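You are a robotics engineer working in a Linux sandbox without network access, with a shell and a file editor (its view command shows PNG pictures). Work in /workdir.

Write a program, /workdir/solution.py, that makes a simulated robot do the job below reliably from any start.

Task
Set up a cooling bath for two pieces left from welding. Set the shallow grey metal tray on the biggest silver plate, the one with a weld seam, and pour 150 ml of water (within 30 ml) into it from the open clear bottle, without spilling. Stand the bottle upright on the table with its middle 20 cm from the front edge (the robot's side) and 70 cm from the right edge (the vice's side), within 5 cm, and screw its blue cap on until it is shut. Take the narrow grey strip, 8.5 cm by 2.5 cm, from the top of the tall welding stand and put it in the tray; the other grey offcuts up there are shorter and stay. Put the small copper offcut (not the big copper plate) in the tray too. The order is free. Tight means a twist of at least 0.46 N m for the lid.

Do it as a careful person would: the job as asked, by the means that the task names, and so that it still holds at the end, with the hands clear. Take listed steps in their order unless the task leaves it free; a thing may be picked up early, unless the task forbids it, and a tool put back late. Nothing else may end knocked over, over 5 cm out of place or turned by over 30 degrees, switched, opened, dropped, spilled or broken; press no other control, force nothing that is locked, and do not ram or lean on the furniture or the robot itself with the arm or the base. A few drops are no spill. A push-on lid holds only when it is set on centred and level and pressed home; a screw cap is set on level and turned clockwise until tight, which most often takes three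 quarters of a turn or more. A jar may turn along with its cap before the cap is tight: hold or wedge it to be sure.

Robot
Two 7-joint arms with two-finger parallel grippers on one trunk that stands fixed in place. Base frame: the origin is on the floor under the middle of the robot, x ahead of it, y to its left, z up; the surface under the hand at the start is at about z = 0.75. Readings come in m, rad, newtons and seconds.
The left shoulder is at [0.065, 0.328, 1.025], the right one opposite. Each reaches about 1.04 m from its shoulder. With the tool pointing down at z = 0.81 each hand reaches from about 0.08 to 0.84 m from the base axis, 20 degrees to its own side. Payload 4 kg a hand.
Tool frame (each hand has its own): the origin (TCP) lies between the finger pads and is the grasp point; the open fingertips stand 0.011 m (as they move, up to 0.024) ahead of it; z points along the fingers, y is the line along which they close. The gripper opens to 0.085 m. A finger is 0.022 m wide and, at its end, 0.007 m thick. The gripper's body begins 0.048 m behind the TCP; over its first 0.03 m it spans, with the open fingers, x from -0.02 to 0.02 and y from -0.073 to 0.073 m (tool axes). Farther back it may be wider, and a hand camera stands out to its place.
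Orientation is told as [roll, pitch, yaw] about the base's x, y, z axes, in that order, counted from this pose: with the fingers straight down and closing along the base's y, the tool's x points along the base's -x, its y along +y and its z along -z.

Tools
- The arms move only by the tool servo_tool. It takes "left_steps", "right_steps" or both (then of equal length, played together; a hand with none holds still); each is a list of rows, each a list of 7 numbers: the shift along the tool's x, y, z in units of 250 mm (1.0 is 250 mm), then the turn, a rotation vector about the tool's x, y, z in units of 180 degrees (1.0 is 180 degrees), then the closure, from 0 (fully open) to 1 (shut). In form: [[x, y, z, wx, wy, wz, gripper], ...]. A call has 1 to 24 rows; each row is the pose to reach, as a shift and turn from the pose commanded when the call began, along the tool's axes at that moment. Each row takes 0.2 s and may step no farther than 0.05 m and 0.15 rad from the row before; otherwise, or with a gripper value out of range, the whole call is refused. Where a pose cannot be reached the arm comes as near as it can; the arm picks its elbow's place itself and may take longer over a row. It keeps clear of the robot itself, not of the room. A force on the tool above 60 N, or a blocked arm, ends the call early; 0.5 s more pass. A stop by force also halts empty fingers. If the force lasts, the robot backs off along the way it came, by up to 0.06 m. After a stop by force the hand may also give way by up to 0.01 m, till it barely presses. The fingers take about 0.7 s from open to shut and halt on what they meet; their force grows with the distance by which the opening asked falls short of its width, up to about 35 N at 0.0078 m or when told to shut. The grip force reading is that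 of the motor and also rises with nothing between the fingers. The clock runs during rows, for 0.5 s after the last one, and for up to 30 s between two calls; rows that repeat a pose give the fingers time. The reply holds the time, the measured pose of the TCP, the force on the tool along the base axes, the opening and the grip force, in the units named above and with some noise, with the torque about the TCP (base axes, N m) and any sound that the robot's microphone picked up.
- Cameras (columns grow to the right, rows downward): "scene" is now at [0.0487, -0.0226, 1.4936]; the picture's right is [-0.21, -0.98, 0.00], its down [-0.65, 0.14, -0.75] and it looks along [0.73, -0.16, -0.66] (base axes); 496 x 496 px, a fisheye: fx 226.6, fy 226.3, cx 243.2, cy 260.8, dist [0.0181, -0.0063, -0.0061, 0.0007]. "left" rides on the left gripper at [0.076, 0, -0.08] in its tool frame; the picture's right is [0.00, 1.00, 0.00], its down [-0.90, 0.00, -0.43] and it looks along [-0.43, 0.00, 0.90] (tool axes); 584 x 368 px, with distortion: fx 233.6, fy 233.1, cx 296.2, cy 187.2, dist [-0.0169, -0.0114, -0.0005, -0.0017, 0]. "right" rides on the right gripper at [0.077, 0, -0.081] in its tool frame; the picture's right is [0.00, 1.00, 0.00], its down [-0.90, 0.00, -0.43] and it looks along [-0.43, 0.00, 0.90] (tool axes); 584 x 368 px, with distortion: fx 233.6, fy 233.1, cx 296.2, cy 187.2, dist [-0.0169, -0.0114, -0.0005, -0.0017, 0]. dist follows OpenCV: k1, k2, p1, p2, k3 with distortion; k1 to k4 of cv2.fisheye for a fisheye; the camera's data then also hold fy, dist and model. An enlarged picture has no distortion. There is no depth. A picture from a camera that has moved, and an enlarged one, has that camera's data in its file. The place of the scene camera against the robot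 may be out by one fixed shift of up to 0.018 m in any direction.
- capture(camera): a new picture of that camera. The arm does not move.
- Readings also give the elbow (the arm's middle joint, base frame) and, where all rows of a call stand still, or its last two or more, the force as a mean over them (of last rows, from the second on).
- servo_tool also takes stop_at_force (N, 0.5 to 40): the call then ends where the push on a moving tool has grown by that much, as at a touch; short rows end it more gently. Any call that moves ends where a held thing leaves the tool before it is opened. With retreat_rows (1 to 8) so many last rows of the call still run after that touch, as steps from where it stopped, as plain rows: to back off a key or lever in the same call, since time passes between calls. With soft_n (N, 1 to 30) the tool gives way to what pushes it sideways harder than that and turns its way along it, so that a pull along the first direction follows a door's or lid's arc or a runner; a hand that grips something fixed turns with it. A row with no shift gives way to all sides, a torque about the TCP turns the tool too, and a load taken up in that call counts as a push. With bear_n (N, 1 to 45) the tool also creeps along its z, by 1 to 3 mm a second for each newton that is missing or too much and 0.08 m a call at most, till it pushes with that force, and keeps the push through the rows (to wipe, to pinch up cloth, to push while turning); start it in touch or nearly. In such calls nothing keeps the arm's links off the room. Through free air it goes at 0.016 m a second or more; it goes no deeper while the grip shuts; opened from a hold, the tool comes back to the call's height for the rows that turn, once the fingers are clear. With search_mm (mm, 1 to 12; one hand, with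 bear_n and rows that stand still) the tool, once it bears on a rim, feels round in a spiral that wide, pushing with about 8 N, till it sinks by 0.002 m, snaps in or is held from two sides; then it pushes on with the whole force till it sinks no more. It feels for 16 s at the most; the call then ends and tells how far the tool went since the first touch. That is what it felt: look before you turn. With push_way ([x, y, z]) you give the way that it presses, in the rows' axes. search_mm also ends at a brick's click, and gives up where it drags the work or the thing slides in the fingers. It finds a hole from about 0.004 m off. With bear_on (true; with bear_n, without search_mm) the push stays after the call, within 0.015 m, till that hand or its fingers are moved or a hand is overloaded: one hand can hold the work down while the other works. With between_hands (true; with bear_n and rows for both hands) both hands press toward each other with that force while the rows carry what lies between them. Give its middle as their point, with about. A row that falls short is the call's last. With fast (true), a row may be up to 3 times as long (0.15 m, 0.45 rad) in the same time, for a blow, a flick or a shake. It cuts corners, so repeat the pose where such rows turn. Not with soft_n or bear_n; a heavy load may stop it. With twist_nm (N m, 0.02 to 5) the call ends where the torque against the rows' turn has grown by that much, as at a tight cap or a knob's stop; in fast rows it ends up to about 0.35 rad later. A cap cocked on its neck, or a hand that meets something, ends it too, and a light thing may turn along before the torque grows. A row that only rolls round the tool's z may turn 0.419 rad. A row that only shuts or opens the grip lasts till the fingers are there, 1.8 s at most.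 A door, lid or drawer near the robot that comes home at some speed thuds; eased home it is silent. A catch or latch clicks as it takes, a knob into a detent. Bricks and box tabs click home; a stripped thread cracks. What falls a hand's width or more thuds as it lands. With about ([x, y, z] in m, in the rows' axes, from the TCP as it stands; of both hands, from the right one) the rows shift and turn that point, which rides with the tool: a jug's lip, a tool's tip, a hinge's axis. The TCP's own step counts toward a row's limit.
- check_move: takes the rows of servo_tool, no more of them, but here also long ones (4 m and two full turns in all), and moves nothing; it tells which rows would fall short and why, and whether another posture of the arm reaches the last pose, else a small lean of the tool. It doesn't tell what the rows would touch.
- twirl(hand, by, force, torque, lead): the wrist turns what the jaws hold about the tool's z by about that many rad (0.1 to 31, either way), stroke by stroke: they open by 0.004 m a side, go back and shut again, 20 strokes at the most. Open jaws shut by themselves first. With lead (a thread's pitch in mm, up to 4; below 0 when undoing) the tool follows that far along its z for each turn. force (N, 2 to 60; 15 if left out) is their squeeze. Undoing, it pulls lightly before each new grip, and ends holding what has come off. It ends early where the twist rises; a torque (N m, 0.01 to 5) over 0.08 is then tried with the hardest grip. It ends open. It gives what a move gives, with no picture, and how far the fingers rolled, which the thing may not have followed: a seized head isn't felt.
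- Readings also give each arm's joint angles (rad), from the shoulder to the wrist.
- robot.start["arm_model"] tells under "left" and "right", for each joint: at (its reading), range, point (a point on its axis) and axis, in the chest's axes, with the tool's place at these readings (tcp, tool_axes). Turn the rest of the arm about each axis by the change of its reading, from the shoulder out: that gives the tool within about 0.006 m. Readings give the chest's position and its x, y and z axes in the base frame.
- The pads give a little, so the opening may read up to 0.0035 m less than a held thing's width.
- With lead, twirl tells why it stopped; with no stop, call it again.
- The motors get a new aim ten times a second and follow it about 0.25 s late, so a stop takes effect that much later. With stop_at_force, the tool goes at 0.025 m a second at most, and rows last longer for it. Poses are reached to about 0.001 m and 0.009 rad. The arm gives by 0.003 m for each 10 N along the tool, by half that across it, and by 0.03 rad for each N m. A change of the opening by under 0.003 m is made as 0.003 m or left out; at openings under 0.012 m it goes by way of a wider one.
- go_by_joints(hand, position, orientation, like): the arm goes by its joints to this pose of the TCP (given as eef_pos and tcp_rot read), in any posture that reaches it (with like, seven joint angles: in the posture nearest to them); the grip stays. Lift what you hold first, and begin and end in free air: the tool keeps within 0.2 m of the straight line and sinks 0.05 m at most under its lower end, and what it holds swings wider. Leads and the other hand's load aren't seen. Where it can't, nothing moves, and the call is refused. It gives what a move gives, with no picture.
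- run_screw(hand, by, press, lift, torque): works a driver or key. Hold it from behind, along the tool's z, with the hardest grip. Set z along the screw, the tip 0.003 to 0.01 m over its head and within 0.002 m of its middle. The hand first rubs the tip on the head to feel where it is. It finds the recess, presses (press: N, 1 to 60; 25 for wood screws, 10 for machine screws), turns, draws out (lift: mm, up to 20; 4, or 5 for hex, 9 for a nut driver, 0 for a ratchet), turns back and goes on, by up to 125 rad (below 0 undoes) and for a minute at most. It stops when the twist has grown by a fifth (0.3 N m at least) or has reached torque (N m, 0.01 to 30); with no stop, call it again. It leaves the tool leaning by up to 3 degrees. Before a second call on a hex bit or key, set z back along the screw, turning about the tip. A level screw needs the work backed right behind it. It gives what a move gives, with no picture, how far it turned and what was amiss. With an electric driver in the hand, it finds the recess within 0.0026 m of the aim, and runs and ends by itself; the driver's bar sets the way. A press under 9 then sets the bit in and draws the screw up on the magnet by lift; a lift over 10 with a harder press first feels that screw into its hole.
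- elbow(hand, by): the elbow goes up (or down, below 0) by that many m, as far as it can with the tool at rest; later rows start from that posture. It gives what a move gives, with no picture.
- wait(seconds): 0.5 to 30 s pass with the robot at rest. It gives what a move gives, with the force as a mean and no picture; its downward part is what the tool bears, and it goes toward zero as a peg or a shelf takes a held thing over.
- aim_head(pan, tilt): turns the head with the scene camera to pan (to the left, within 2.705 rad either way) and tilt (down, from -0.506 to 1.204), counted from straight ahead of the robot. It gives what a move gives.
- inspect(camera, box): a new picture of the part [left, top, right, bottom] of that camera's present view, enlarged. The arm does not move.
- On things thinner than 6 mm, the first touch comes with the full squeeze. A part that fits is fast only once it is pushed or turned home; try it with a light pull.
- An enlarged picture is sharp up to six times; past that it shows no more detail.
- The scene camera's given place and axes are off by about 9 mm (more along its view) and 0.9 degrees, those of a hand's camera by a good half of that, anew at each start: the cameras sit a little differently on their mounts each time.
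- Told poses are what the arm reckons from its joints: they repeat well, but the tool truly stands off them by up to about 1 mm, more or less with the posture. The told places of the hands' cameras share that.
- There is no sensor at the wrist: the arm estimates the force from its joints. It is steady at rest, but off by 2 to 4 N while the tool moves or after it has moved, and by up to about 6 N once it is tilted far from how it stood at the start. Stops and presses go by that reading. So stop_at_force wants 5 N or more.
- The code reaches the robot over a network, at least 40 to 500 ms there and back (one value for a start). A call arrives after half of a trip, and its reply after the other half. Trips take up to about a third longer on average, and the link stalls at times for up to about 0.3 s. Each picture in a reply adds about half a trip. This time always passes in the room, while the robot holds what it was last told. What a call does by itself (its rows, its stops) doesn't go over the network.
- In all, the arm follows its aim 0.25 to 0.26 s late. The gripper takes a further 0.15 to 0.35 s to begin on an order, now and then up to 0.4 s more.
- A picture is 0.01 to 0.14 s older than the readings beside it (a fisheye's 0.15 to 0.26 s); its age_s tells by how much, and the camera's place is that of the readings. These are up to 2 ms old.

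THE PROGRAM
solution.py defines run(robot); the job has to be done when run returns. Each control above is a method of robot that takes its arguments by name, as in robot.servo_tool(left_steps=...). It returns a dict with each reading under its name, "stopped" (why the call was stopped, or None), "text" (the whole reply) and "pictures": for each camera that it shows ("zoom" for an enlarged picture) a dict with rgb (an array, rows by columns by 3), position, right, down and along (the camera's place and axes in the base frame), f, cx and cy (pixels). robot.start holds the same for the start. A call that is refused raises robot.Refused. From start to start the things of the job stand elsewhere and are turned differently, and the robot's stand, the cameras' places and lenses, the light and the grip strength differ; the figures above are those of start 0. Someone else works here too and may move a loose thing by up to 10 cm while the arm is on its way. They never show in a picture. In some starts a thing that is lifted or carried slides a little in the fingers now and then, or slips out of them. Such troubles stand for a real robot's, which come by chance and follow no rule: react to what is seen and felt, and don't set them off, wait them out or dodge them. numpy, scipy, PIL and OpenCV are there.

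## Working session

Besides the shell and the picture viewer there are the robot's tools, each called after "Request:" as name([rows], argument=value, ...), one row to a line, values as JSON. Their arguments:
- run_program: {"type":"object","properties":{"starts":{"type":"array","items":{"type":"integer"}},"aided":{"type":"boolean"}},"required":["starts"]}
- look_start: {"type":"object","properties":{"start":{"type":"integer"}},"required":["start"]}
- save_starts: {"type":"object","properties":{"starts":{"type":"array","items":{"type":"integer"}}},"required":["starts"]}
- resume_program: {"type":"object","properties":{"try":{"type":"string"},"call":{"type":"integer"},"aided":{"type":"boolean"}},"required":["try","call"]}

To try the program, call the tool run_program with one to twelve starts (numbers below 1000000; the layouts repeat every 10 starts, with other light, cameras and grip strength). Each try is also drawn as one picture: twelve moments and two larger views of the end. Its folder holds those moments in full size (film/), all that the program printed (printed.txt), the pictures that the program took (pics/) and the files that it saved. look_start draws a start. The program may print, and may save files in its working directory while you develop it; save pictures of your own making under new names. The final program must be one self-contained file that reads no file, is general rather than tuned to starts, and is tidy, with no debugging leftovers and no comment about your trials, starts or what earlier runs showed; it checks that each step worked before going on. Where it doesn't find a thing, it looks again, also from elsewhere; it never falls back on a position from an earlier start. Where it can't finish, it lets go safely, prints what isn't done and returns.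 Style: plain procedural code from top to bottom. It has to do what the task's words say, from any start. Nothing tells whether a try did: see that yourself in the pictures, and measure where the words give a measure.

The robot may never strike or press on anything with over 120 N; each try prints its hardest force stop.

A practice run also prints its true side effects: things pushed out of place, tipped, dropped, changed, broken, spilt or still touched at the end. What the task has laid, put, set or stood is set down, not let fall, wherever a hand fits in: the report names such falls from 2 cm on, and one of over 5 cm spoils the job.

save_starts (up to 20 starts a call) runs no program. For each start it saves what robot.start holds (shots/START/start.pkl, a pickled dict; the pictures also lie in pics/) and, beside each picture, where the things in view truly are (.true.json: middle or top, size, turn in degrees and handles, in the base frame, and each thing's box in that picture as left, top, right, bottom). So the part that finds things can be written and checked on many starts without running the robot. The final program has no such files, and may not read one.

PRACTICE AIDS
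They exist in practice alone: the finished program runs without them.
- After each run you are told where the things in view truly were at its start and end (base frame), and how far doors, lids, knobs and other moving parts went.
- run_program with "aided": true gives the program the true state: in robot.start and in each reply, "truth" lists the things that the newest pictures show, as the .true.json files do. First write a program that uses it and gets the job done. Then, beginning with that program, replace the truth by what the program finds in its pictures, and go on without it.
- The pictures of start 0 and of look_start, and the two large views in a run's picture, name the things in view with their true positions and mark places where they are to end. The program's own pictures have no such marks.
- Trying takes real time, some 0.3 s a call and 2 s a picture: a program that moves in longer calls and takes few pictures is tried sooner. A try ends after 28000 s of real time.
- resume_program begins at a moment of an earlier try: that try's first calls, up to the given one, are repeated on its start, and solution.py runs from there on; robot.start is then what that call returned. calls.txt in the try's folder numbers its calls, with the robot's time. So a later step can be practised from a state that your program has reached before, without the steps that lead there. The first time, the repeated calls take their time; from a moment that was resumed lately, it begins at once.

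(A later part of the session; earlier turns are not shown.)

```bash
cd /workdir; sed -n 1,430p src/e_steps.py
```

```text
# ---------------------------------------------------------------- keeping track of the things

def overview():
    """Enlarged views of the table's near half from the head."""
    return [zoom('scene', np.array([0.45, y, TABLE]), 0.3) for y in (-0.3, 0.14)]


def survey():
    """Looks over the table with every camera, calibrates them and finds the things."""
    views = [as_view(camera, state['robot'].start['pictures'][camera]) for camera in HANDS]
    for hand in HANDS:
        unfold(hand)
    call('aim_head', pan=0.0, tilt=0.95)
    views += [look('scene'), look('left'), look('right')] + overview()
    tours = {'left': [(0.36, 0.18, 1.08, -20, 20), (0.42, 0.08, 1.05, -110, 15), (0.33, 0.15, 1.05, 50, 5)],
             'right': [(0.42, -0.55, 1.06, -50, 25), (0.50, -0.20, 1.05, 10, 20), (0.38, -0.12, 1.05, 110, 15)]}
    for hand in HANDS:
        for way in tours[hand]:
            glide(hand, np.array(way, float))
            views.append(look(hand))
        glide(hand, PARK[hand])
    world['table'] = table_corner(*calibrate(views))
    state['first views'] = views
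    for name in ('bottle', 'tray', 'plate', 'cap', 'copper'):
        spot = find(name, views)
        if spot is not None:
            note(name, spot)
    locate('bottle', 'tray', 'plate')


def in_tray(name):
    """Whether the piece was last seen lying on the tray's floor."""
    return name in world and 'tray' in world and not on_stand(world[name]) and lies_over(world[name], 'tray', 0.012)


def shift_tray(spot):
    """Keeps the tray's new spot; what lies in it goes with it."""
    before = world.get('tray', spot)
    turn = Rotation.from_euler('z', spot[3] - before[3], degrees=True)
    for piece in filter(in_tray, PIECES):
        world[piece] = np.r_[spot[:3] + turn.apply(world[piece][:3] - before[:3]), world[piece][3] + spot[3] - before[3]]
    world['tray'] = spot


def note(name, spot):
    """Keeps the spot at which a thing has been seen, and tells whether it is a different one."""
    before = world.get(name, spot)
    spot = np.r_[spot[:3], 0.0 if name in ('cap', 'bottle') else wrap(spot[3], 180, before[3])]
    if name == 'tray':
        shift_tray(spot)
    world[name] = spot
    return apart(spot, before) > 0.012 or abs(spot[3] - before[3]) > 10


def search_stand():
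    """Looks at the stand's top from several sides. Returns the strip's spot there, or None."""
    (front, _), sides, _ = KEEP_OUT['stand']
    middle = on_table(front + 0.12, np.mean(sides)) + (STAND_TOP - TABLE) * UP
    views, spot = [], None
    for shift, yaw, lean in (((-0.16, 0.0), 0, 42), ((-0.15, -0.11), 20, 38), ((-0.15, 0.06), -25, 38)):
        if spot is None:
            travel('left', np.r_[middle[:2] + shift, STAND_TOP + 0.125, yaw, lean])
            views.append(zoom('left', middle, 0.12))
            spot = find('strip', views, near=np.r_[middle, 0]) if len(views) > 1 else None
    return spot


def search_table(name, last):
    """Looks from the head, and with the empty hands above the last spot and from other sides. Returns a spot or None."""
    tour = [('right', (0.45, -0.22, 1.06, 10, 20)), ('left', (0.40, 0.12, 1.06, -40, 20)), ('left', (0.34, 0.22, 1.06, 15, 15)),
            ('right', (0.36, -0.15, 1.06, 110, 15)), ('left', (0.36, 0.10, 1.06, -120, 15)), ('right', (0.36, -0.42, 1.06, -20, 15))]
    if last is not None:
        last = np.r_[last[:2], TABLE, last[3]]
        hand = 'left' if last[1] > 0 and not state['held']['left'] else 'right'
        tour.insert(0, (hand, (*(last - 0.05 * np.r_[heading(MIDDLE_YAW[hand]), 0])[:2], 1.06, MIDDLE_YAW[hand], 0)))
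    views = overview()
    for hand, way in tour:
        way = np.array(way, float)
        if state['held'][hand] or clearance(hand, way, hand_balls(opening(hand)))[0] < 0.005:
            continue
        travel(hand, way)
        views.append(look(hand))
        spot = None if last is None else find(name, views + [zoom(hand, last, 0.15)], near=last)
        park(hand)
        spot = find(name, views) if spot is None else spot
        if spot is not None:
            return spot
    return None


def search(name):
    """Finds a thing that is not where it was thought to be."""
    last, spot = world.get(name), None
    for hand in HANDS:
        if not state['held'][hand]:
            park(hand)
    if name == 'strip' and (last is None or on_stand(last)):
        spot = search_stand()
    if spot is None:
        spot = search_table(name, last)
    if spot is None:
        world.pop(name, None)
        raise RuntimeError('the %s is not to be seen' % name)
    note(name, spot)


def locate(*names):
    for name in names:
        if name not in world:
            search(name)


def moved_meanwhile(name):
    """Looks from the head whether a thing has been moved, and keeps its new spot if so."""
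    balls = thing_balls(name, world[name])
    top = balls[balls[:, 2] > balls[:, 2].max() - 0.01, :3]
    view = zoom('scene', top.mean(0), 0.2)
    spot = find(name, [view], near=world[name]) if hidden(view, top, view['robot']).mean() < 0.4 else None
    return spot is not None and apart(spot, world[name]) > 0.012 and note(name, spot)


def look_closely(hand, name):
    """Looks at a thing below the hand, or searches for it. Tells whether it lies about where it was thought to."""
    before = world[name]
    spot = find(name, [look(hand), zoom(hand, before, SIZE[name][0] / 2 + 0.025)], near=before)
    if spot is None and not on_stand(before):
        glide(hand, raised(present_way(hand), 0.12))
        spot = find(name, [look(hand), zoom(hand, before, 0.14)], near=before)
    if spot is None:
        search(name)
        return False
    return not note(name, spot)


def find_dropped(hand, name):
    """Looks for a thing that has just slipped out of the hand."""
    here = present_way(hand)
    let_go(hand, SIZE[name][1] + 0.012)
    offset, (fronts, sides, _) = here[:3] - on_table(0, 0), KEEP_OUT['stand']
    over_stand = offset[0] > fronts[0] and sides[0] < offset[1] < sides[1]
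    world[name] = np.r_[here[:2], STAND_TOP if over_stand else TABLE, here[3]]
    search(name)


# ---------------------------------------------------------------- the strip and the copper offcut

def drop_way(hand, name, grip):
    """The best way to lay a piece that was taken at the way grip on the tray's floor, its spot there, and their merit."""
    tray, other = world['tray'], 'copper' if name == 'strip' else 'strip'
    taken = thing_balls(other, world[other])[:, :3] if other in world else np.zeros((1, 3))
    best = (None, None, -np.inf)
    for side, reach in ((90, 0.022), (270, 0.022), (0, 0.028), (180, 0.028)):
        bed = np.r_[tray[:3] + reach * heading(tray[3] + side) + TRAY_WALL * UP, tray[3] + side + 90]
        overlaps = np.linalg.norm(thing_balls(name, bed)[:, None, :3] - taken, axis=-1).min() < 0.034
        for yaw in yaws_for(hand, bed[3]):
            turn = Rotation.from_euler('z', yaw - grip[3], degrees=True)
            way = np.r_[bed[:3] + turn.apply(grip[:3] - world[name][:3]), yaw, grip[4]]
            gap = approach_gap(hand, way, SIZE[name][1] + 0.012, ('tray', *PIECES, 'plate', 'arm'))
            merit = min(gap, 0.02) - 0.00005 * abs(yaw - grip[3]) - overlaps
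            if gap > 0 and merit > best[2]:
                best = (way, bed, merit)
    return best


def piece_grips(name, misses):
    """The ways to pinch a flat piece by its long edges, best first, as (hand, way)."""
    spot, width = world[name], SIZE[name][1]
    ignore = (name, 'plate', 'arm', 'stand') if on_stand(spot) else (name, 'plate', 'arm')
    backs = np.roll((0.018, 0.026, 0.008) if on_stand(spot) else (0.0, 0.014, -0.014), -misses)
    options = []
    for back in backs:
        for hand in HANDS:
            for yaw in yaws_for(hand, spot[3]):
                for lean in (0, 10, 20, 30, 40):
                    way = pinch_way(spot[:3] - back * heading(yaw), yaw, lean, width)
                    gap = approach_gap(hand, way, width + 0.012, ignore)
                    merit = drop_way(hand, name, way)[2] if gap > 0 else -np.inf
                    if np.isfinite(merit):
                        options.append((merit + min(gap, 0.03) - 0.0003 * lean, hand, way))
        if options:
            break
    return [option[1:] for option in sorted(options, key=lambda option: -option[0])]


def way_off_stand(hand, hover):
    """Ways from over the stand down to a free place at the height of the way hover, which do not pass over the tray."""
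    start, best, best_cost = present_way(hand), [], np.inf
    for place in level_sheet(on_table(0.22, 1.04), (0.12, 0.2), 0.02).reshape(-1, 3):
        passes = any(lies_over(point, 'tray', -0.035) for point in np.linspace(start[:3], place, 20))
        cost = apart(place, on_table(0.2, 1.17)) + 5 * max(0.06 - room_at(place), 0) + passes
        for yaw in (hover[3], start[3]):
            ways = [np.r_[place[:2], start[2:]], np.r_[place[:2], hover[2], yaw, hover[4]]]
            if cost < best_cost and clearance(hand, spaced(ways, 0.02, 10), loaded_balls(hand)).min() > 0.008:
                best, best_cost = ways, cost
    return best


def lay_in_tray(hand, name):
    """Carries a piece that the hand has just gripped low over the tray's rim and sets it down. Tells whether it got there."""
    width, grip, over_rim = SIZE[name][1], present_way(hand), SIZE['tray'][2] + 0.009
    glide(hand, raised(grip, 0.05 if on_stand(grip) else over_rim), step=0.01, ease=2)
    for _ in range(5):
        if not still_holds(hand, width):
            return False
        moved_meanwhile('bottle')
        drop, bed, _ = drop_way(hand, name, grip)
        if drop is None:
            break
        hover = raised(drop, over_rim)
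        ways = way_off_stand(hand, hover) if pose(hand)[0][2] > STAND_TOP else []
        if ways:
            glide(hand, *ways, step=0.02, turn=5.0, ease=3)
        if not carry(hand, hover, [hover[2], OVER_ALL], width, (*PIECES, 'plate', 'tray')):
            return False
        tray = find('tray', [look(hand), zoom('scene', world['tray'], 0.2)], near=world['tray'])
        if tray is not None and apart(tray, world['tray']) > 0.008:
            note('tray', tray)
            continue
        glide(hand, raised(drop, 0.014), step=0.01)
        touch_down(hand, drop)
        if not still_holds(hand, width):
            return False
        world[name] = bed
        withdraw(hand, width + 0.010)
        return True
    raise RuntimeError('there is no room to lay it in the tray')


def fetch_piece(name):
    """Puts the strip or the copper offcut into the tray."""
    width, misses = SIZE[name][1], 0
    locate('bottle', 'tray', name)
    for _ in range(12):
        if in_tray(name):
            return
        moved_meanwhile('bottle')
        moved_meanwhile('tray')
        grips = piece_grips(name, misses)
        if not grips:
            make_room(piece_grips, name, misses)
            continue
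        hand, way = grips[0]
        park(other_hand(hand))
        set_grip(hand, width + (0.008 if on_stand(world[name]) else 0.012))
        travel(hand, viewpoint(way), ignore=(name, 'plate'))
        if not look_closely(hand, name):
            continue
        grips = [grip for by, grip in piece_grips(name, misses) if by == hand and np.abs(grip - way)[3:].max() < 15]
        if not grips:
            continue
        way = grips[0]
        glide(hand, raised(way, 0.035))
        glide(hand, raised(way, 0.005), step=0.005, stop_at_force=10)
        above = touch_down(hand, way)
        if above is not None and above < 0.0025:
            glide(hand, raised(present_way(hand), 0.0006))
            set_grip(hand, 0)
        if not width - 0.004 < opening(hand) < width + 0.003:
            misses += 1
            withdraw(hand, width + 0.012)
            continue
        take_hold(hand, name)
        if lay_in_tray(hand, name):
            look_closely(hand, name)
        else:
            find_dropped(hand, name)
    raise RuntimeError('it could not be gripped')


# ---------------------------------------------------------------- the tray

def wall_reach(wall):
    return SIZE['tray'][1 if wall % 180 else 0] / 2 - TRAY_WALL / 2


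def wall_way(tray, wall, yaw):
    """The way that pinches the middle of a tray's wall; wall is its heading from the tray's long side."""
    return pinch_way(tray[:3] + wall_reach(wall) * heading(tray[3] + wall) + 0.009 * UP, yaw, 0, TRAY_WALL)


def tray_move(hand, bed):
    """The best way to take the tray by a wall and set it on the bed, as (hand, wall, grip, set-down way), or None."""
    tray, ignore, options = world['tray'], ('tray', 'plate', *filter(in_tray, PIECES), 'arm'), []
    for wall in (90, 270, 0, 180):
        for yaw in yaws_for(hand, tray[3] + wall + 90):
            grip = wall_way(tray, wall, yaw)
            gap = approach_gap(hand, grip, 0.025, ignore)
            load = in_tool_frame(thing_balls('tray', tray), grip[:3], tool_axes(grip))
            for end_yaw in yaws_for(hand, bed[3] + wall + 90):
                end = wall_way(np.r_[bed[:3], tray[3] + end_yaw - yaw], wall, end_yaw)
                end_gap = min(approach_gap(hand, end, 0.02, ignore), clearance(hand, end, load, ignore + ('tools', 'back'))[0])
                if min(gap, end_gap) > 0:
                    merit = min(gap, 0.03) + min(end_gap, 0.03) - 0.0001 * abs(end_yaw - yaw) - 0.015 * (wall % 180 == 0)
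                    options.append((merit, wall, grip, end, load))
    best, best_cost = None, np.inf
    for merit, wall, grip, end, load in sorted(options, key=lambda option: -option[0])[:4]:
        balls = np.vstack([hand_balls(TRAY_WALL), load])
        cost = plan_route(hand, raised(grip, 0.035), raised(end, 0.03), [TABLE], balls, ignore)[1] - 20 * merit
        if cost < best_cost:
            best, best_cost = (hand, wall, grip, end), cost
    return best


def next_tray_move():
    """A move onto the plate with the right hand, or one with the left hand that brings a far tray within its reach."""
    move = tray_move('right', world['plate'] + [0, 0, SIZE['plate'][2], 0])
    for from_front, from_right in ((0.17, 1.04), (0.26, 0.98), (0.12, 0.95)):
        if move is None and apart(world['tray'], SHOULDER['right']) > 0.66:
            move = tray_move('left', np.r_[on_table(from_front, from_right), world['tray'][3]])
    return move


def tray_on_plate():
    return apart(world['tray'], world['plate']) < 0.02


def set_tray_down(hand, wall, end):
    """Carries the gripped tray low over the table and sets it down at the way end, unless it is lost on the way."""
    width, grip, ignore = opening(hand), present_way(hand), ('tray', 'plate', *filter(in_tray, PIECES))
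    glide(hand, raised(grip, 0.035), step=0.01, ease=2)
    moved_meanwhile('bottle')
    if carry(hand, raised(end, 0.03), [TABLE], width, ignore, step=0.015):
        glide(hand, raised(end, 0.016), step=0.01)
        touch_down(hand, end)
    here = present_way(hand)
    yaw = world['tray'][3] + here[3] - grip[3]
    middle = here[:3] - wall_reach(wall) * heading(yaw + wall)
    shift_tray(np.r_[middle[:2], level_under('tray', middle), yaw])
    withdraw(hand, 0.02)


def move_tray():
    """Sets the tray, with what lies in it, on the welded plate."""
    locate('bottle', 'tray', 'plate')
    for _ in range(12):
        if tray_on_plate():
            return
        moved_meanwhile('bottle')
        moved_meanwhile('plate')
        move = next_tray_move()
        if move is None:
            make_room(next_tray_move)
            continue
        hand, wall, grip, end = move
        park(other_hand(hand))
        set_grip(hand, 0.025)
        travel(hand, viewpoint(grip), ignore=('tray',))
        yaw = grip[3] - world['tray'][3]
        if not look_closely(hand, 'tray'):
            continue
        grip = wall_way(world['tray'], wall, world['tray'][3] + yaw)
        glide(hand, raised(grip, 0.03))
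        if glide(hand, grip, step=0.005, stop_at_force=8) or not 0.001 < set_grip(hand, 0) < 0.007:
            withdraw(hand, 0.025)
            continue
        take_hold(hand, 'tray')
        set_tray_down(hand, wall, end)
        look_closely(hand, 'tray')
        if tray_on_plate():
            park(hand)
            moved_meanwhile('plate')
    raise RuntimeError('it could not be gripped and carried')


# ---------------------------------------------------------------- holding the bottle

def grip_height():
    """How far the bottle's foot is from the point between the left hand's pads."""
    return RING_HEIGHT - np.linalg.norm(state['neck'])


def grip_frame():
    """The point between the left hand's pads, and the axes ahead, left and up that ride with that hand."""
    position, axes = pose('left')
    axes = axes @ tool_axes(np.array([0, 0, 0, 0, GRIP_LEAN])).T
    return position + 0.002 * axes[:, 0], axes


def held_bottle():
    """The foot and the axis of the bottle in the left hand."""
    pivot, axes = grip_frame()
    axis = axes @ state['neck'] / np.linalg.norm(state['neck'])
    return pivot - grip_height() * axis, axis


def bottle_way(place, yaw):
    """The way at which the left hand, coming from the side, has the bottle upright at the place."""
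    tilt = np.degrees(np.arctan2(state['neck'][0], state['neck'][2]))
    return np.r_[place[:3] + grip_height() * UP - 0.002 * heading(yaw), yaw, GRIP_LEAN + tilt]


def drawn_back(way, by):
    return way - np.r_[by * heading(way[3]), 0, 0]


def side_heading(place):
    """The heading from which the left hand best gets at a bottle that stands at the place, or None."""
    best, best_merit = None, -np.inf
    for yaw in range(-145, -30, 5):
        way = np.r_[place[:3] + CAPPING_GRIP * UP, yaw, GRIP_LEAN]
        back = drawn_back(way, 0.085)
        ways = spaced([raised(back, 0.2), back, way], 0.02, 10)
        gap = clearance('left', ways, hand_balls(FULL_OPENING), ('bottle', 'arm')).min()
        merit = min(gap, 0.04) - 0.0002 * abs(yaw + 95)
        if gap > 0 and merit > best_merit:
            best, best_merit = float(yaw), merit
    return best


def watch_bottle():
    """Tells from the ring on its neck how the bottle has slid and tilted between the fingers.

    The first look after a grip shows the camera's own error. The fingers keep the bottle centred, so
    a ring that seems shifted sideways has one end misread, and its distance is trusted that much less.
    """
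    if not still_holds('left', 2 * BOTTLE_RADIUS):
        let_go('left', FULL_OPENING)
        raise RuntimeError('the bottle slipped out of the hand')
    foot, axis = held_bottle()
    ring = None if state['capped'] else find_ring_edge_on(look('left'), foot + RING_HEIGHT * axis, axis)
    if ring is not None:
        pivot, axes = grip_frame()
        seen = (ring - pivot) @ axes
        ahead, aside, up = seen - state.setdefault('ring error', seen - state['neck'])
        state['neck'] = np.array([np.sign(ahead) * max(abs(ahead) - 3.6 * abs(aside), 0), 0, up])
    (foot, axis), balls = held_bottle(), thing_balls('bottle', np.zeros(4))
    state['load']['left'] = in_tool_frame(np.c_[foot + np.outer(balls[:, 2], axis), balls[:, 3]], *pose('left'))
```

```bash
cd /workdir; sed -n 430,860p src/e_steps.py
```

```text
def shut_on_bottle(yaw, height):
    """Brings the open left fingers round the standing bottle at this height and shuts them. Tells whether they hold it."""
    state['neck'] = (RING_HEIGHT - height) * UP
    state.pop('ring error', None)
    if glide('left', bottle_way(world['bottle'], yaw), step=0.004) or not 0.072 < set_grip('left', 0) < 0.083:
        set_grip('left', FULL_OPENING)
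        return False
    take_hold('left', 'bottle')
    watch_bottle()
    return True


def close_in(way):
    """Moves the open left hand up to the bottle step by step. Tells whether the bottle stayed where it was."""
    for back, step in ((0.065, 0.02), (0.045, 0.008), (0.025, 0.004)):
        if glide('left', drawn_back(way, back), step=step) or moved_meanwhile('bottle'):
            return False
    return True


def take_bottle(height):
    """Grips the standing bottle from the side with the left hand, this high over its foot."""
    locate('bottle')
    park('right')
    let_go('left', FULL_OPENING)
    state['neck'] = (RING_HEIGHT - height) * UP
    for _ in range(8):
        turn_level()
        moved_meanwhile('bottle')
        yaw = side_heading(world['bottle'])
        if yaw is None:
            break
        travel('left', raised(drawn_back(bottle_way(world['bottle'], yaw), 0.085), 0.07))
        neck = world['bottle'][:3] + RING_HEIGHT * UP
        spot = find('bottle', [zoom('scene', neck, 0.15), look('left'), zoom('left', neck, 0.035)], near=world['bottle'])
        if spot is None:
            search('bottle')
        elif not note('bottle', spot):
            way = bottle_way(spot, yaw)
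            if close_in(way) and shut_on_bottle(yaw, height):
                return
            glide('left', drawn_back(way, 0.085), step=0.01)
    raise RuntimeError('the bottle could not be gripped')


def move_bottle(place, yaw):
    """Carries the upright bottle to above the place, low over the table and in short legs, watching it in the hand."""
    for _ in range(30):
        here, goal = present_way('left'), raised(bottle_way(place, yaw), CARRY_GAP)
        if goal[2] - here[2] > 0.004 or abs(goal[4] - here[4]) > 1.5:
            glide('left', np.r_[here[:2], max(goal[2], here[2]), here[3], goal[4]], step=0.006, turn=1.5, ease=2)
        elif np.linalg.norm((here - goal)[:3]) > 0.005 or abs(here[3] - yaw) > 2:
            ways = loaded_route('left', goal, [TABLE, goal[2] + 0.035], ('bottle', 'plate'))
            glide('left', *spaced([here, *ways], 0.012, 5.0)[:12], step=0.012, turn=5.0, ease=3)
        else:
            return
        watch_bottle()
    raise RuntimeError('the bottle could not be carried')


def stand_bottle(place):
    """Stands the bottle that the left hand has at the place, and keeps hold of it."""
    yaw = side_heading(place)
    move_bottle(place, yaw)
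    way = bottle_way(place, yaw)
    if touch_down('left', way) is None and touch_down('left', raised(way, -0.015)) is None:
        raise RuntimeError('the bottle did not come to stand')
    world['bottle'] = np.r_[held_bottle()[0][:2], TABLE, 0]


def grip_anew(height):
    """Lets the bottle that the left hand has just stood settle upright, and grips it again at this height."""
    let_go('left', FULL_OPENING)
    call('wait', seconds=1.0)
    if not shut_on_bottle(present_way('left')[3], height):
        leave_bottle()
        take_bottle(height)


def leave_bottle():
    let_go('left', FULL_OPENING)
    glide('left', drawn_back(present_way('left'), 0.075), step=0.008, ease=2)
    park('left')


def free_place(goal, room, from_cap=0.0):
    """The place nearest to the goal where the left hand can stand the bottle with this room round it, this far from the cap."""
    for place in sorted(level_sheet(goal, (0.16, 0.3), 0.01).reshape(-1, 3), key=lambda place: apart(place, goal)):
        if room_at(place, ('bottle',)) > BOTTLE_RADIUS + room and (not from_cap or apart(place, world['cap']) > from_cap):
            if side_heading(place) is not None:
                return place
    raise RuntimeError('there is no room for the bottle')


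def make_room(plan, *arguments):
    """Stands the bottle at the roomiest place with which the function plan finds a way to do its step."""
    stands = world.pop('bottle')
    places = [place for place in level_sheet(on_table(0.2, 0.85), (0.12, 0.3), 0.04).reshape(-1, 3) if room_at(place) > 0.07]
    tried, chosen = [stands], None
    for place in sorted(places, key=room_at, reverse=True) if plan(*arguments) else []:
        if chosen is None and min(apart(place, other) for other in tried) > 0.07 and side_heading(place) is not None:
            tried.append(place)
            world['bottle'] = np.r_[place, 0]
            chosen = place if plan(*arguments) else None
    world['bottle'] = stands
    if chosen is None:
        raise RuntimeError('there is no room for the hand')
    take_bottle(POURING_GRIP)
    stand_bottle(chosen)
    leave_bottle()


# ---------------------------------------------------------------- pouring

def pouring_place(yaw, tilt):
    """The place under the grip at which the bottle, tipped to the hand's left, ends with its mouth over the tray."""
    reach = BOTTLE_HEIGHT - grip_height() + 0.025 + 0.035 * max(1 - tilt / 55, 0)
    return np.r_[(world['tray'][:3] - reach * heading(yaw + 90))[:2], TABLE]


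def pouring_heading():
    """The left hand's heading for pouring, and None if there is no room."""
    best, best_merit = None, -np.inf
    for yaw in range(-130, -35, 5):
        ways = np.array([raised(bottle_way(pouring_place(yaw, tilt), yaw), CARRY_GAP) for tilt in (0, 20)])
        gap = clearance('left', ways[0], loaded_balls('left'), ('bottle', 'plate', 'arm'))[0]
        gap = min(gap, clearance('left', ways[1], loaded_balls('left'), ('bottle', 'plate', 'arm', 'tray'))[0])
        merit = min(gap, 0.03) - 0.0002 * abs(yaw + 80)
        if gap > 0 and merit > best_merit:
            best, best_merit = float(yaw), merit
    return best


def tipped(yaw, tilt):
    """The left hand's position and axes that tip the bottle by this angle towards the tray."""
    way, angle = bottle_way(pouring_place(yaw, tilt), yaw), np.radians(tilt)
    height = max(CARRY_GAP + grip_height() * np.cos(angle) + BOTTLE_RADIUS * np.sin(angle), 0.11)
    return np.r_[way[:2], TABLE + height], Rotation.from_rotvec(-angle * heading(yaw)).as_matrix() @ tool_axes(way)


def tip_bottle(end, rate):
    """Tips the bottle from its present tilt to another by rate degrees a row."""
    yaw, start = state['pouring heading'], np.degrees(np.arccos(np.clip(held_bottle()[1][2], -1, 1)))
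    tilts = spaced([[0, 0, 0, start, 0], [0, 0, 0, end, 0]], 1, rate, ease=2)[:, 3]
    shift = pose('left')[0] - tipped(yaw, start)[0]
    poses = [(position + shift * max(1 - (row + 1) / min(len(tilts), 6), 0), axes)
             for row, (position, axes) in enumerate(tipped(yaw, tilt) for tilt in tilts)]
    stopped = follow('left', poses)
    if stopped:
        raise RuntimeError('tipping the bottle was stopped: ' + stopped)


def water_level():
    """The water's height in the held bottle: the one line on its far wall that stays level at several small tilts."""
    levels, lines = np.arange(0.03, 0.128, 0.0004), []
    for tilt in (0, 15, 30, 22, 8, 27):
        tip_bottle(tilt, 2.5)
        call('wait', seconds=2.0)
        watch_bottle()
        foot, axis = held_bottle()
        view = zoom('left', foot + 0.08 * axis + BOTTLE_BORE * heading(state['pouring heading']), 0.055)
        line = ndimage.maximum_filter1d(water_line(view, foot, axis, levels), 7)
        lines.append(np.log(ndimage.gaussian_filter1d(line, 2) + 0.001))
        score = np.exp(np.mean(lines[-3:], axis=0))
        if len(lines) >= 3 and score.max() > 0.42:
            return levels[score.argmax()]
    raise RuntimeError('the water in the bottle is not to be seen')


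def bring_bottle_to_tray():
    """Holds the bottle upright beside the tray, with a grip that suits pouring."""
    if state['held']['left'] != 'bottle':
        take_bottle(POURING_GRIP)
    for _ in range(6):
        yaw = state['pouring heading'] = pouring_heading()
        if yaw is None or not tray_on_plate():
            break
        move_bottle(pouring_place(yaw, 0), yaw)
        if grip_height() > POURING_GRIP + 0.02:
            stand_bottle(free_place(pouring_place(yaw, 0), 0.02))
            grip_anew(POURING_GRIP)
        elif not moved_meanwhile('tray'):
            return
    raise RuntimeError('there is no way to pour into the tray on the plate')


def pour():
    """Pours into the tray in stages, and reads from the level in the bottle how much has gone."""
    if not tray_on_plate():
        raise RuntimeError('the tray is not on the plate')
    kept = LEVEL_KEPT
    tilt = level = None
    for _ in range(6):
        bring_bottle_to_tray()
        before, level = level, water_level()
        full = state.setdefault('full level', level)
        poured = (full - level) * ML_PER_METRE
        if poured > WATER_ML - 14:
            tip_bottle(0, 3.0)
            return
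        if tilt is not None:
            shown = level + (tilt - 90) * LEVEL_PER_DEGREE
            kept = shown if before - level > 0.003 else max(shown, kept + 0.003)
        aim = WATER_ML - (45 if poured < 60 else 3)
        tilt = 90 + (kept - (full - aim / ML_PER_METRE)) / LEVEL_PER_DEGREE
        if not 75 < tilt < 100:
            break
        tip_bottle(60, 3.0)
        watch_bottle()
        tip_bottle(tilt, 0.6)
        call('wait', seconds=7.0)
        tip_bottle(0, 3.0)
    raise RuntimeError('too little water came out')


# ---------------------------------------------------------------- the cap

def cap_way(spot, yaw):
    return pinch_way(spot[:3] + 0.003 * UP, yaw, 0, SIZE['cap'][0])


def cap_heading():
    """The right hand's best heading for pinching the cap, or None."""
    best, best_merit = None, -np.inf
    for yaw in range(-120, 166, 15):
        gap = approach_gap('right', cap_way(world['cap'], yaw), 0.055, ('cap', 'plate'))
        merit = min(gap, 0.025) - 0.0001 * abs(yaw - 30)
        if gap > 0 and merit > best_merit:
            best, best_merit = float(yaw), merit
    return best


def locate_neck():
    """The middle of the ring on the standing bottle, from two opposite sides, which also shows the hand camera's error."""
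    ring, found = world['bottle'][:3] + RING_HEIGHT * UP, []
    for yaw in (140.0, -40.0):
        travel('right', viewpoint(cap_way(ring - SIZE['cap'][2] / 2 * UP, yaw)))
        view = zoom('right', ring, 0.045)
        place, fit = fit_round('ring', [view], ring)
        if fit < LEAST_FIT['bottle']:
            raise RuntimeError("the bottle's neck is not to be seen")
        found.append(place)
    state['mount fix']['right'][:3] -= (found[1] - found[0]) / 2 @ view['axes']
    return np.mean(found, axis=0)


def stand_for_capping(from_cap):
    """Stands the bottle as near to its place as leaves room at the cap, holds it low and returns its ring's middle."""
    if state['held']['left'] != 'bottle':
        take_bottle(POURING_GRIP)
    elif grip_height() < POURING_GRIP - 0.01:
        park('right')
        grip_anew(POURING_GRIP)
    stand_bottle(free_place(on_table(*BOTTLE_FROM_CORNER), 0.015, from_cap))
    grip_anew(CAPPING_GRIP)
    return locate_neck()


def fetch_cap(yaw):
    """Pinches the cap with the right hand and lifts it. Tells whether the hand has it."""
    width = SIZE['cap'][0]
    set_grip('right', 0.055)
    travel('right', viewpoint(cap_way(world['cap'], yaw)), ignore=('cap',))
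    if not look_closely('right', 'cap'):
        return False
    way = cap_way(world['cap'], yaw)
    glide('right', raised(way, 0.025))
    if glide('right', way, step=0.005, stop_at_force=8) or not width - 0.003 < set_grip('right', 0) < width + 0.002:
        withdraw('right', 0.055)
        return False
    take_hold('right', 'cap')
    glide('right', raised(way, 0.03), step=0.01, ease=2)
    return True


def seat_cap(ring):
    """Sets the cap that the right hand holds on the neck and starts it on the thread. Tells whether it got there."""
    width, way = SIZE['cap'][0], cap_way(np.r_[ring[:2], TABLE + CAP_SEAT], -10.0)
    if not carry('right', raised(way, 0.04), [way[2] + 0.04], width, ('cap',)):
        return False
    glide('right', raised(way, 0.022), step=0.008)
    above = touch_down('right', way)
    if not still_holds('right', width):
        return False
    if above is not None and above > 0.003:
        call('servo_tool', right_steps=[[0, 0, 0, 0, 0, 0, 1.0]] * 2, bear_n=8, search_mm=5)
        if pose('right')[0][2] > way[2] + 0.003:
            set_grip('right', width + 0.012)
            glide('right', way, step=0.004, stop_at_force=8)
            set_grip('right', 0)
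    call('servo_tool', right_steps=[[0, 0, 0, 0, 0, 0, 1.0]] * 4, bear_n=6)
    call('servo_tool', right_steps=[[0, 0, 0, 0, 0, 0.04 * row, 1.0] for row in range(1, 7)], bear_n=6, twist_nm=CAP_TORQUE)
    return still_holds('right', width)


def tighten_cap():
    """Turns the seated cap. Tells whether it ran down the thread and then became tight; if not, takes it off again."""
    rolled = 0.0
    for _ in range(2):
        reply = call('twirl', hand='right', by=10, force=25, torque=CAP_TORQUE, lead=3)
        rolled += reply['fingers rolled']
        if reply['stopped']:
            break
    if 'torque' in (reply['stopped'] or '') and rolled > 1.5:
        return True
    if 0 < rolled < 10:
        call('twirl', hand='right', by=-rolled - 3, force=25, lead=-3)
    set_grip('right', 0)
    glide('right', raised(present_way('right'), 0.04), step=0.005, stop_at_force=15)
    return False


def screw_cap_on():
    """Screws the cap on with the right hand while the left hand holds the standing bottle."""
    if state['capped']:
        return
    locate('cap')
    moved_meanwhile('cap')
    from_cap = 0.115
    ring = stand_for_capping(from_cap)
    for _ in range(10):
        if state['held']['right'] is None:
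            yaw = cap_heading()
            if yaw is None:
                from_cap += 0.03
                ring = stand_for_capping(from_cap)
                continue
            if not fetch_cap(yaw):
                continue
        if seat_cap(ring) and tighten_cap():
            state['capped'] = True
            del world['cap']
            withdraw('right', 0.06)
            park('right')
            return
        if not still_holds('right', SIZE['cap'][0]):
            find_dropped('right', 'cap')
    raise RuntimeError('it could not be set on the neck')


def place_bottle():
    """Leaves the bottle standing at its place."""
    goal = on_table(*BOTTLE_FROM_CORNER)
    for _ in range(3):
        locate('bottle')
        if apart(world['bottle'], goal) > 0.025:
            if state['held']['left'] != 'bottle':
                take_bottle(POURING_GRIP)
            stand_bottle(free_place(goal, 0.006))
        if state['held']['left']:
            leave_bottle()
        spot = find('bottle', [zoom('scene', world['bottle'][:3] + RING_HEIGHT * UP, 0.15)], near=world['bottle'])
        if spot is None:
            search('bottle')
        else:
            note('bottle', spot)
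        if apart(world['bottle'], goal) < 0.045:
            return
    raise RuntimeError('there is no room at its place')


# ---------------------------------------------------------------- the job

def set_down_anywhere(hand):
    """Sets what the hand holds down on whatever is below it; the bottle goes upright to the nearest free place."""
    name = state['held'][hand]
    if name == 'bottle':
        if held_bottle()[1][2] < 0.98:
            tip_bottle(0, 3.0)
        if held_bottle()[0][2] > TABLE + 0.005:
            stand_bottle(free_place(np.r_[pose(hand)[0][:2], TABLE], 0.01))
        leave_bottle()
    else:
        here = present_way(hand)
        glide(hand, np.r_[here[:2], TABLE, here[3:]], step=0.005, stop_at_force=7)
        withdraw(hand, opening(hand) + 0.012)
        world.pop(name, None)


def let_go_safely():
    """Empties both hands and takes them clear, as far as that can be done."""
    for hand in ('right', 'left') if 'table' in world else ():
        try:
            if state['held'][hand]:
                set_down_anywhere(hand)
            park(hand)
        except Exception as trouble:
            print('The %s hand could not be taken clear: %s.' % (hand, trouble))


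def work_through(*steps):
    """Goes through the steps, which skip what is done already, up to three times. Prints what stays undone."""
    for _ in range(3):
        undone = []
        for aim, step, *arguments in steps:
            try:
                step(*arguments)
            except Exception as trouble:
                undone.append('Not done: %s (%s).' % (aim, trouble))
                let_go_safely()
        if not undone:
            return True
    print('\n'.join(undone))
    return False


def run(robot):
    world.clear()
    state.clear()
    state.update({'robot': robot, 'now': dict(robot.start), 'closure': {hand: 0.0 for hand in HANDS},
                  'held': {hand: None for hand in HANDS}, 'load': {hand: np.zeros((0, 4)) for hand in HANDS},
                  'plain view': {}, 'mount fix': {camera: np.zeros(6) for camera in (*HANDS, 'scene')}, 'capped': False})
    if not work_through(('finding the table, the bottle, the tray and the plate, and so the whole job', survey)):
        return
    tray_step = ('setting the tray on the welded plate', move_tray)
    work_through(('putting the strip in the tray', fetch_piece, 'strip'),
                 ('putting the copper offcut in the tray', fetch_piece, 'copper'), tray_step)
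    work_through(tray_step, ('pouring the water', pour))
    work_through(('screwing the cap on', screw_cap_on), ('standing the bottle at its place', place_bottle))
```

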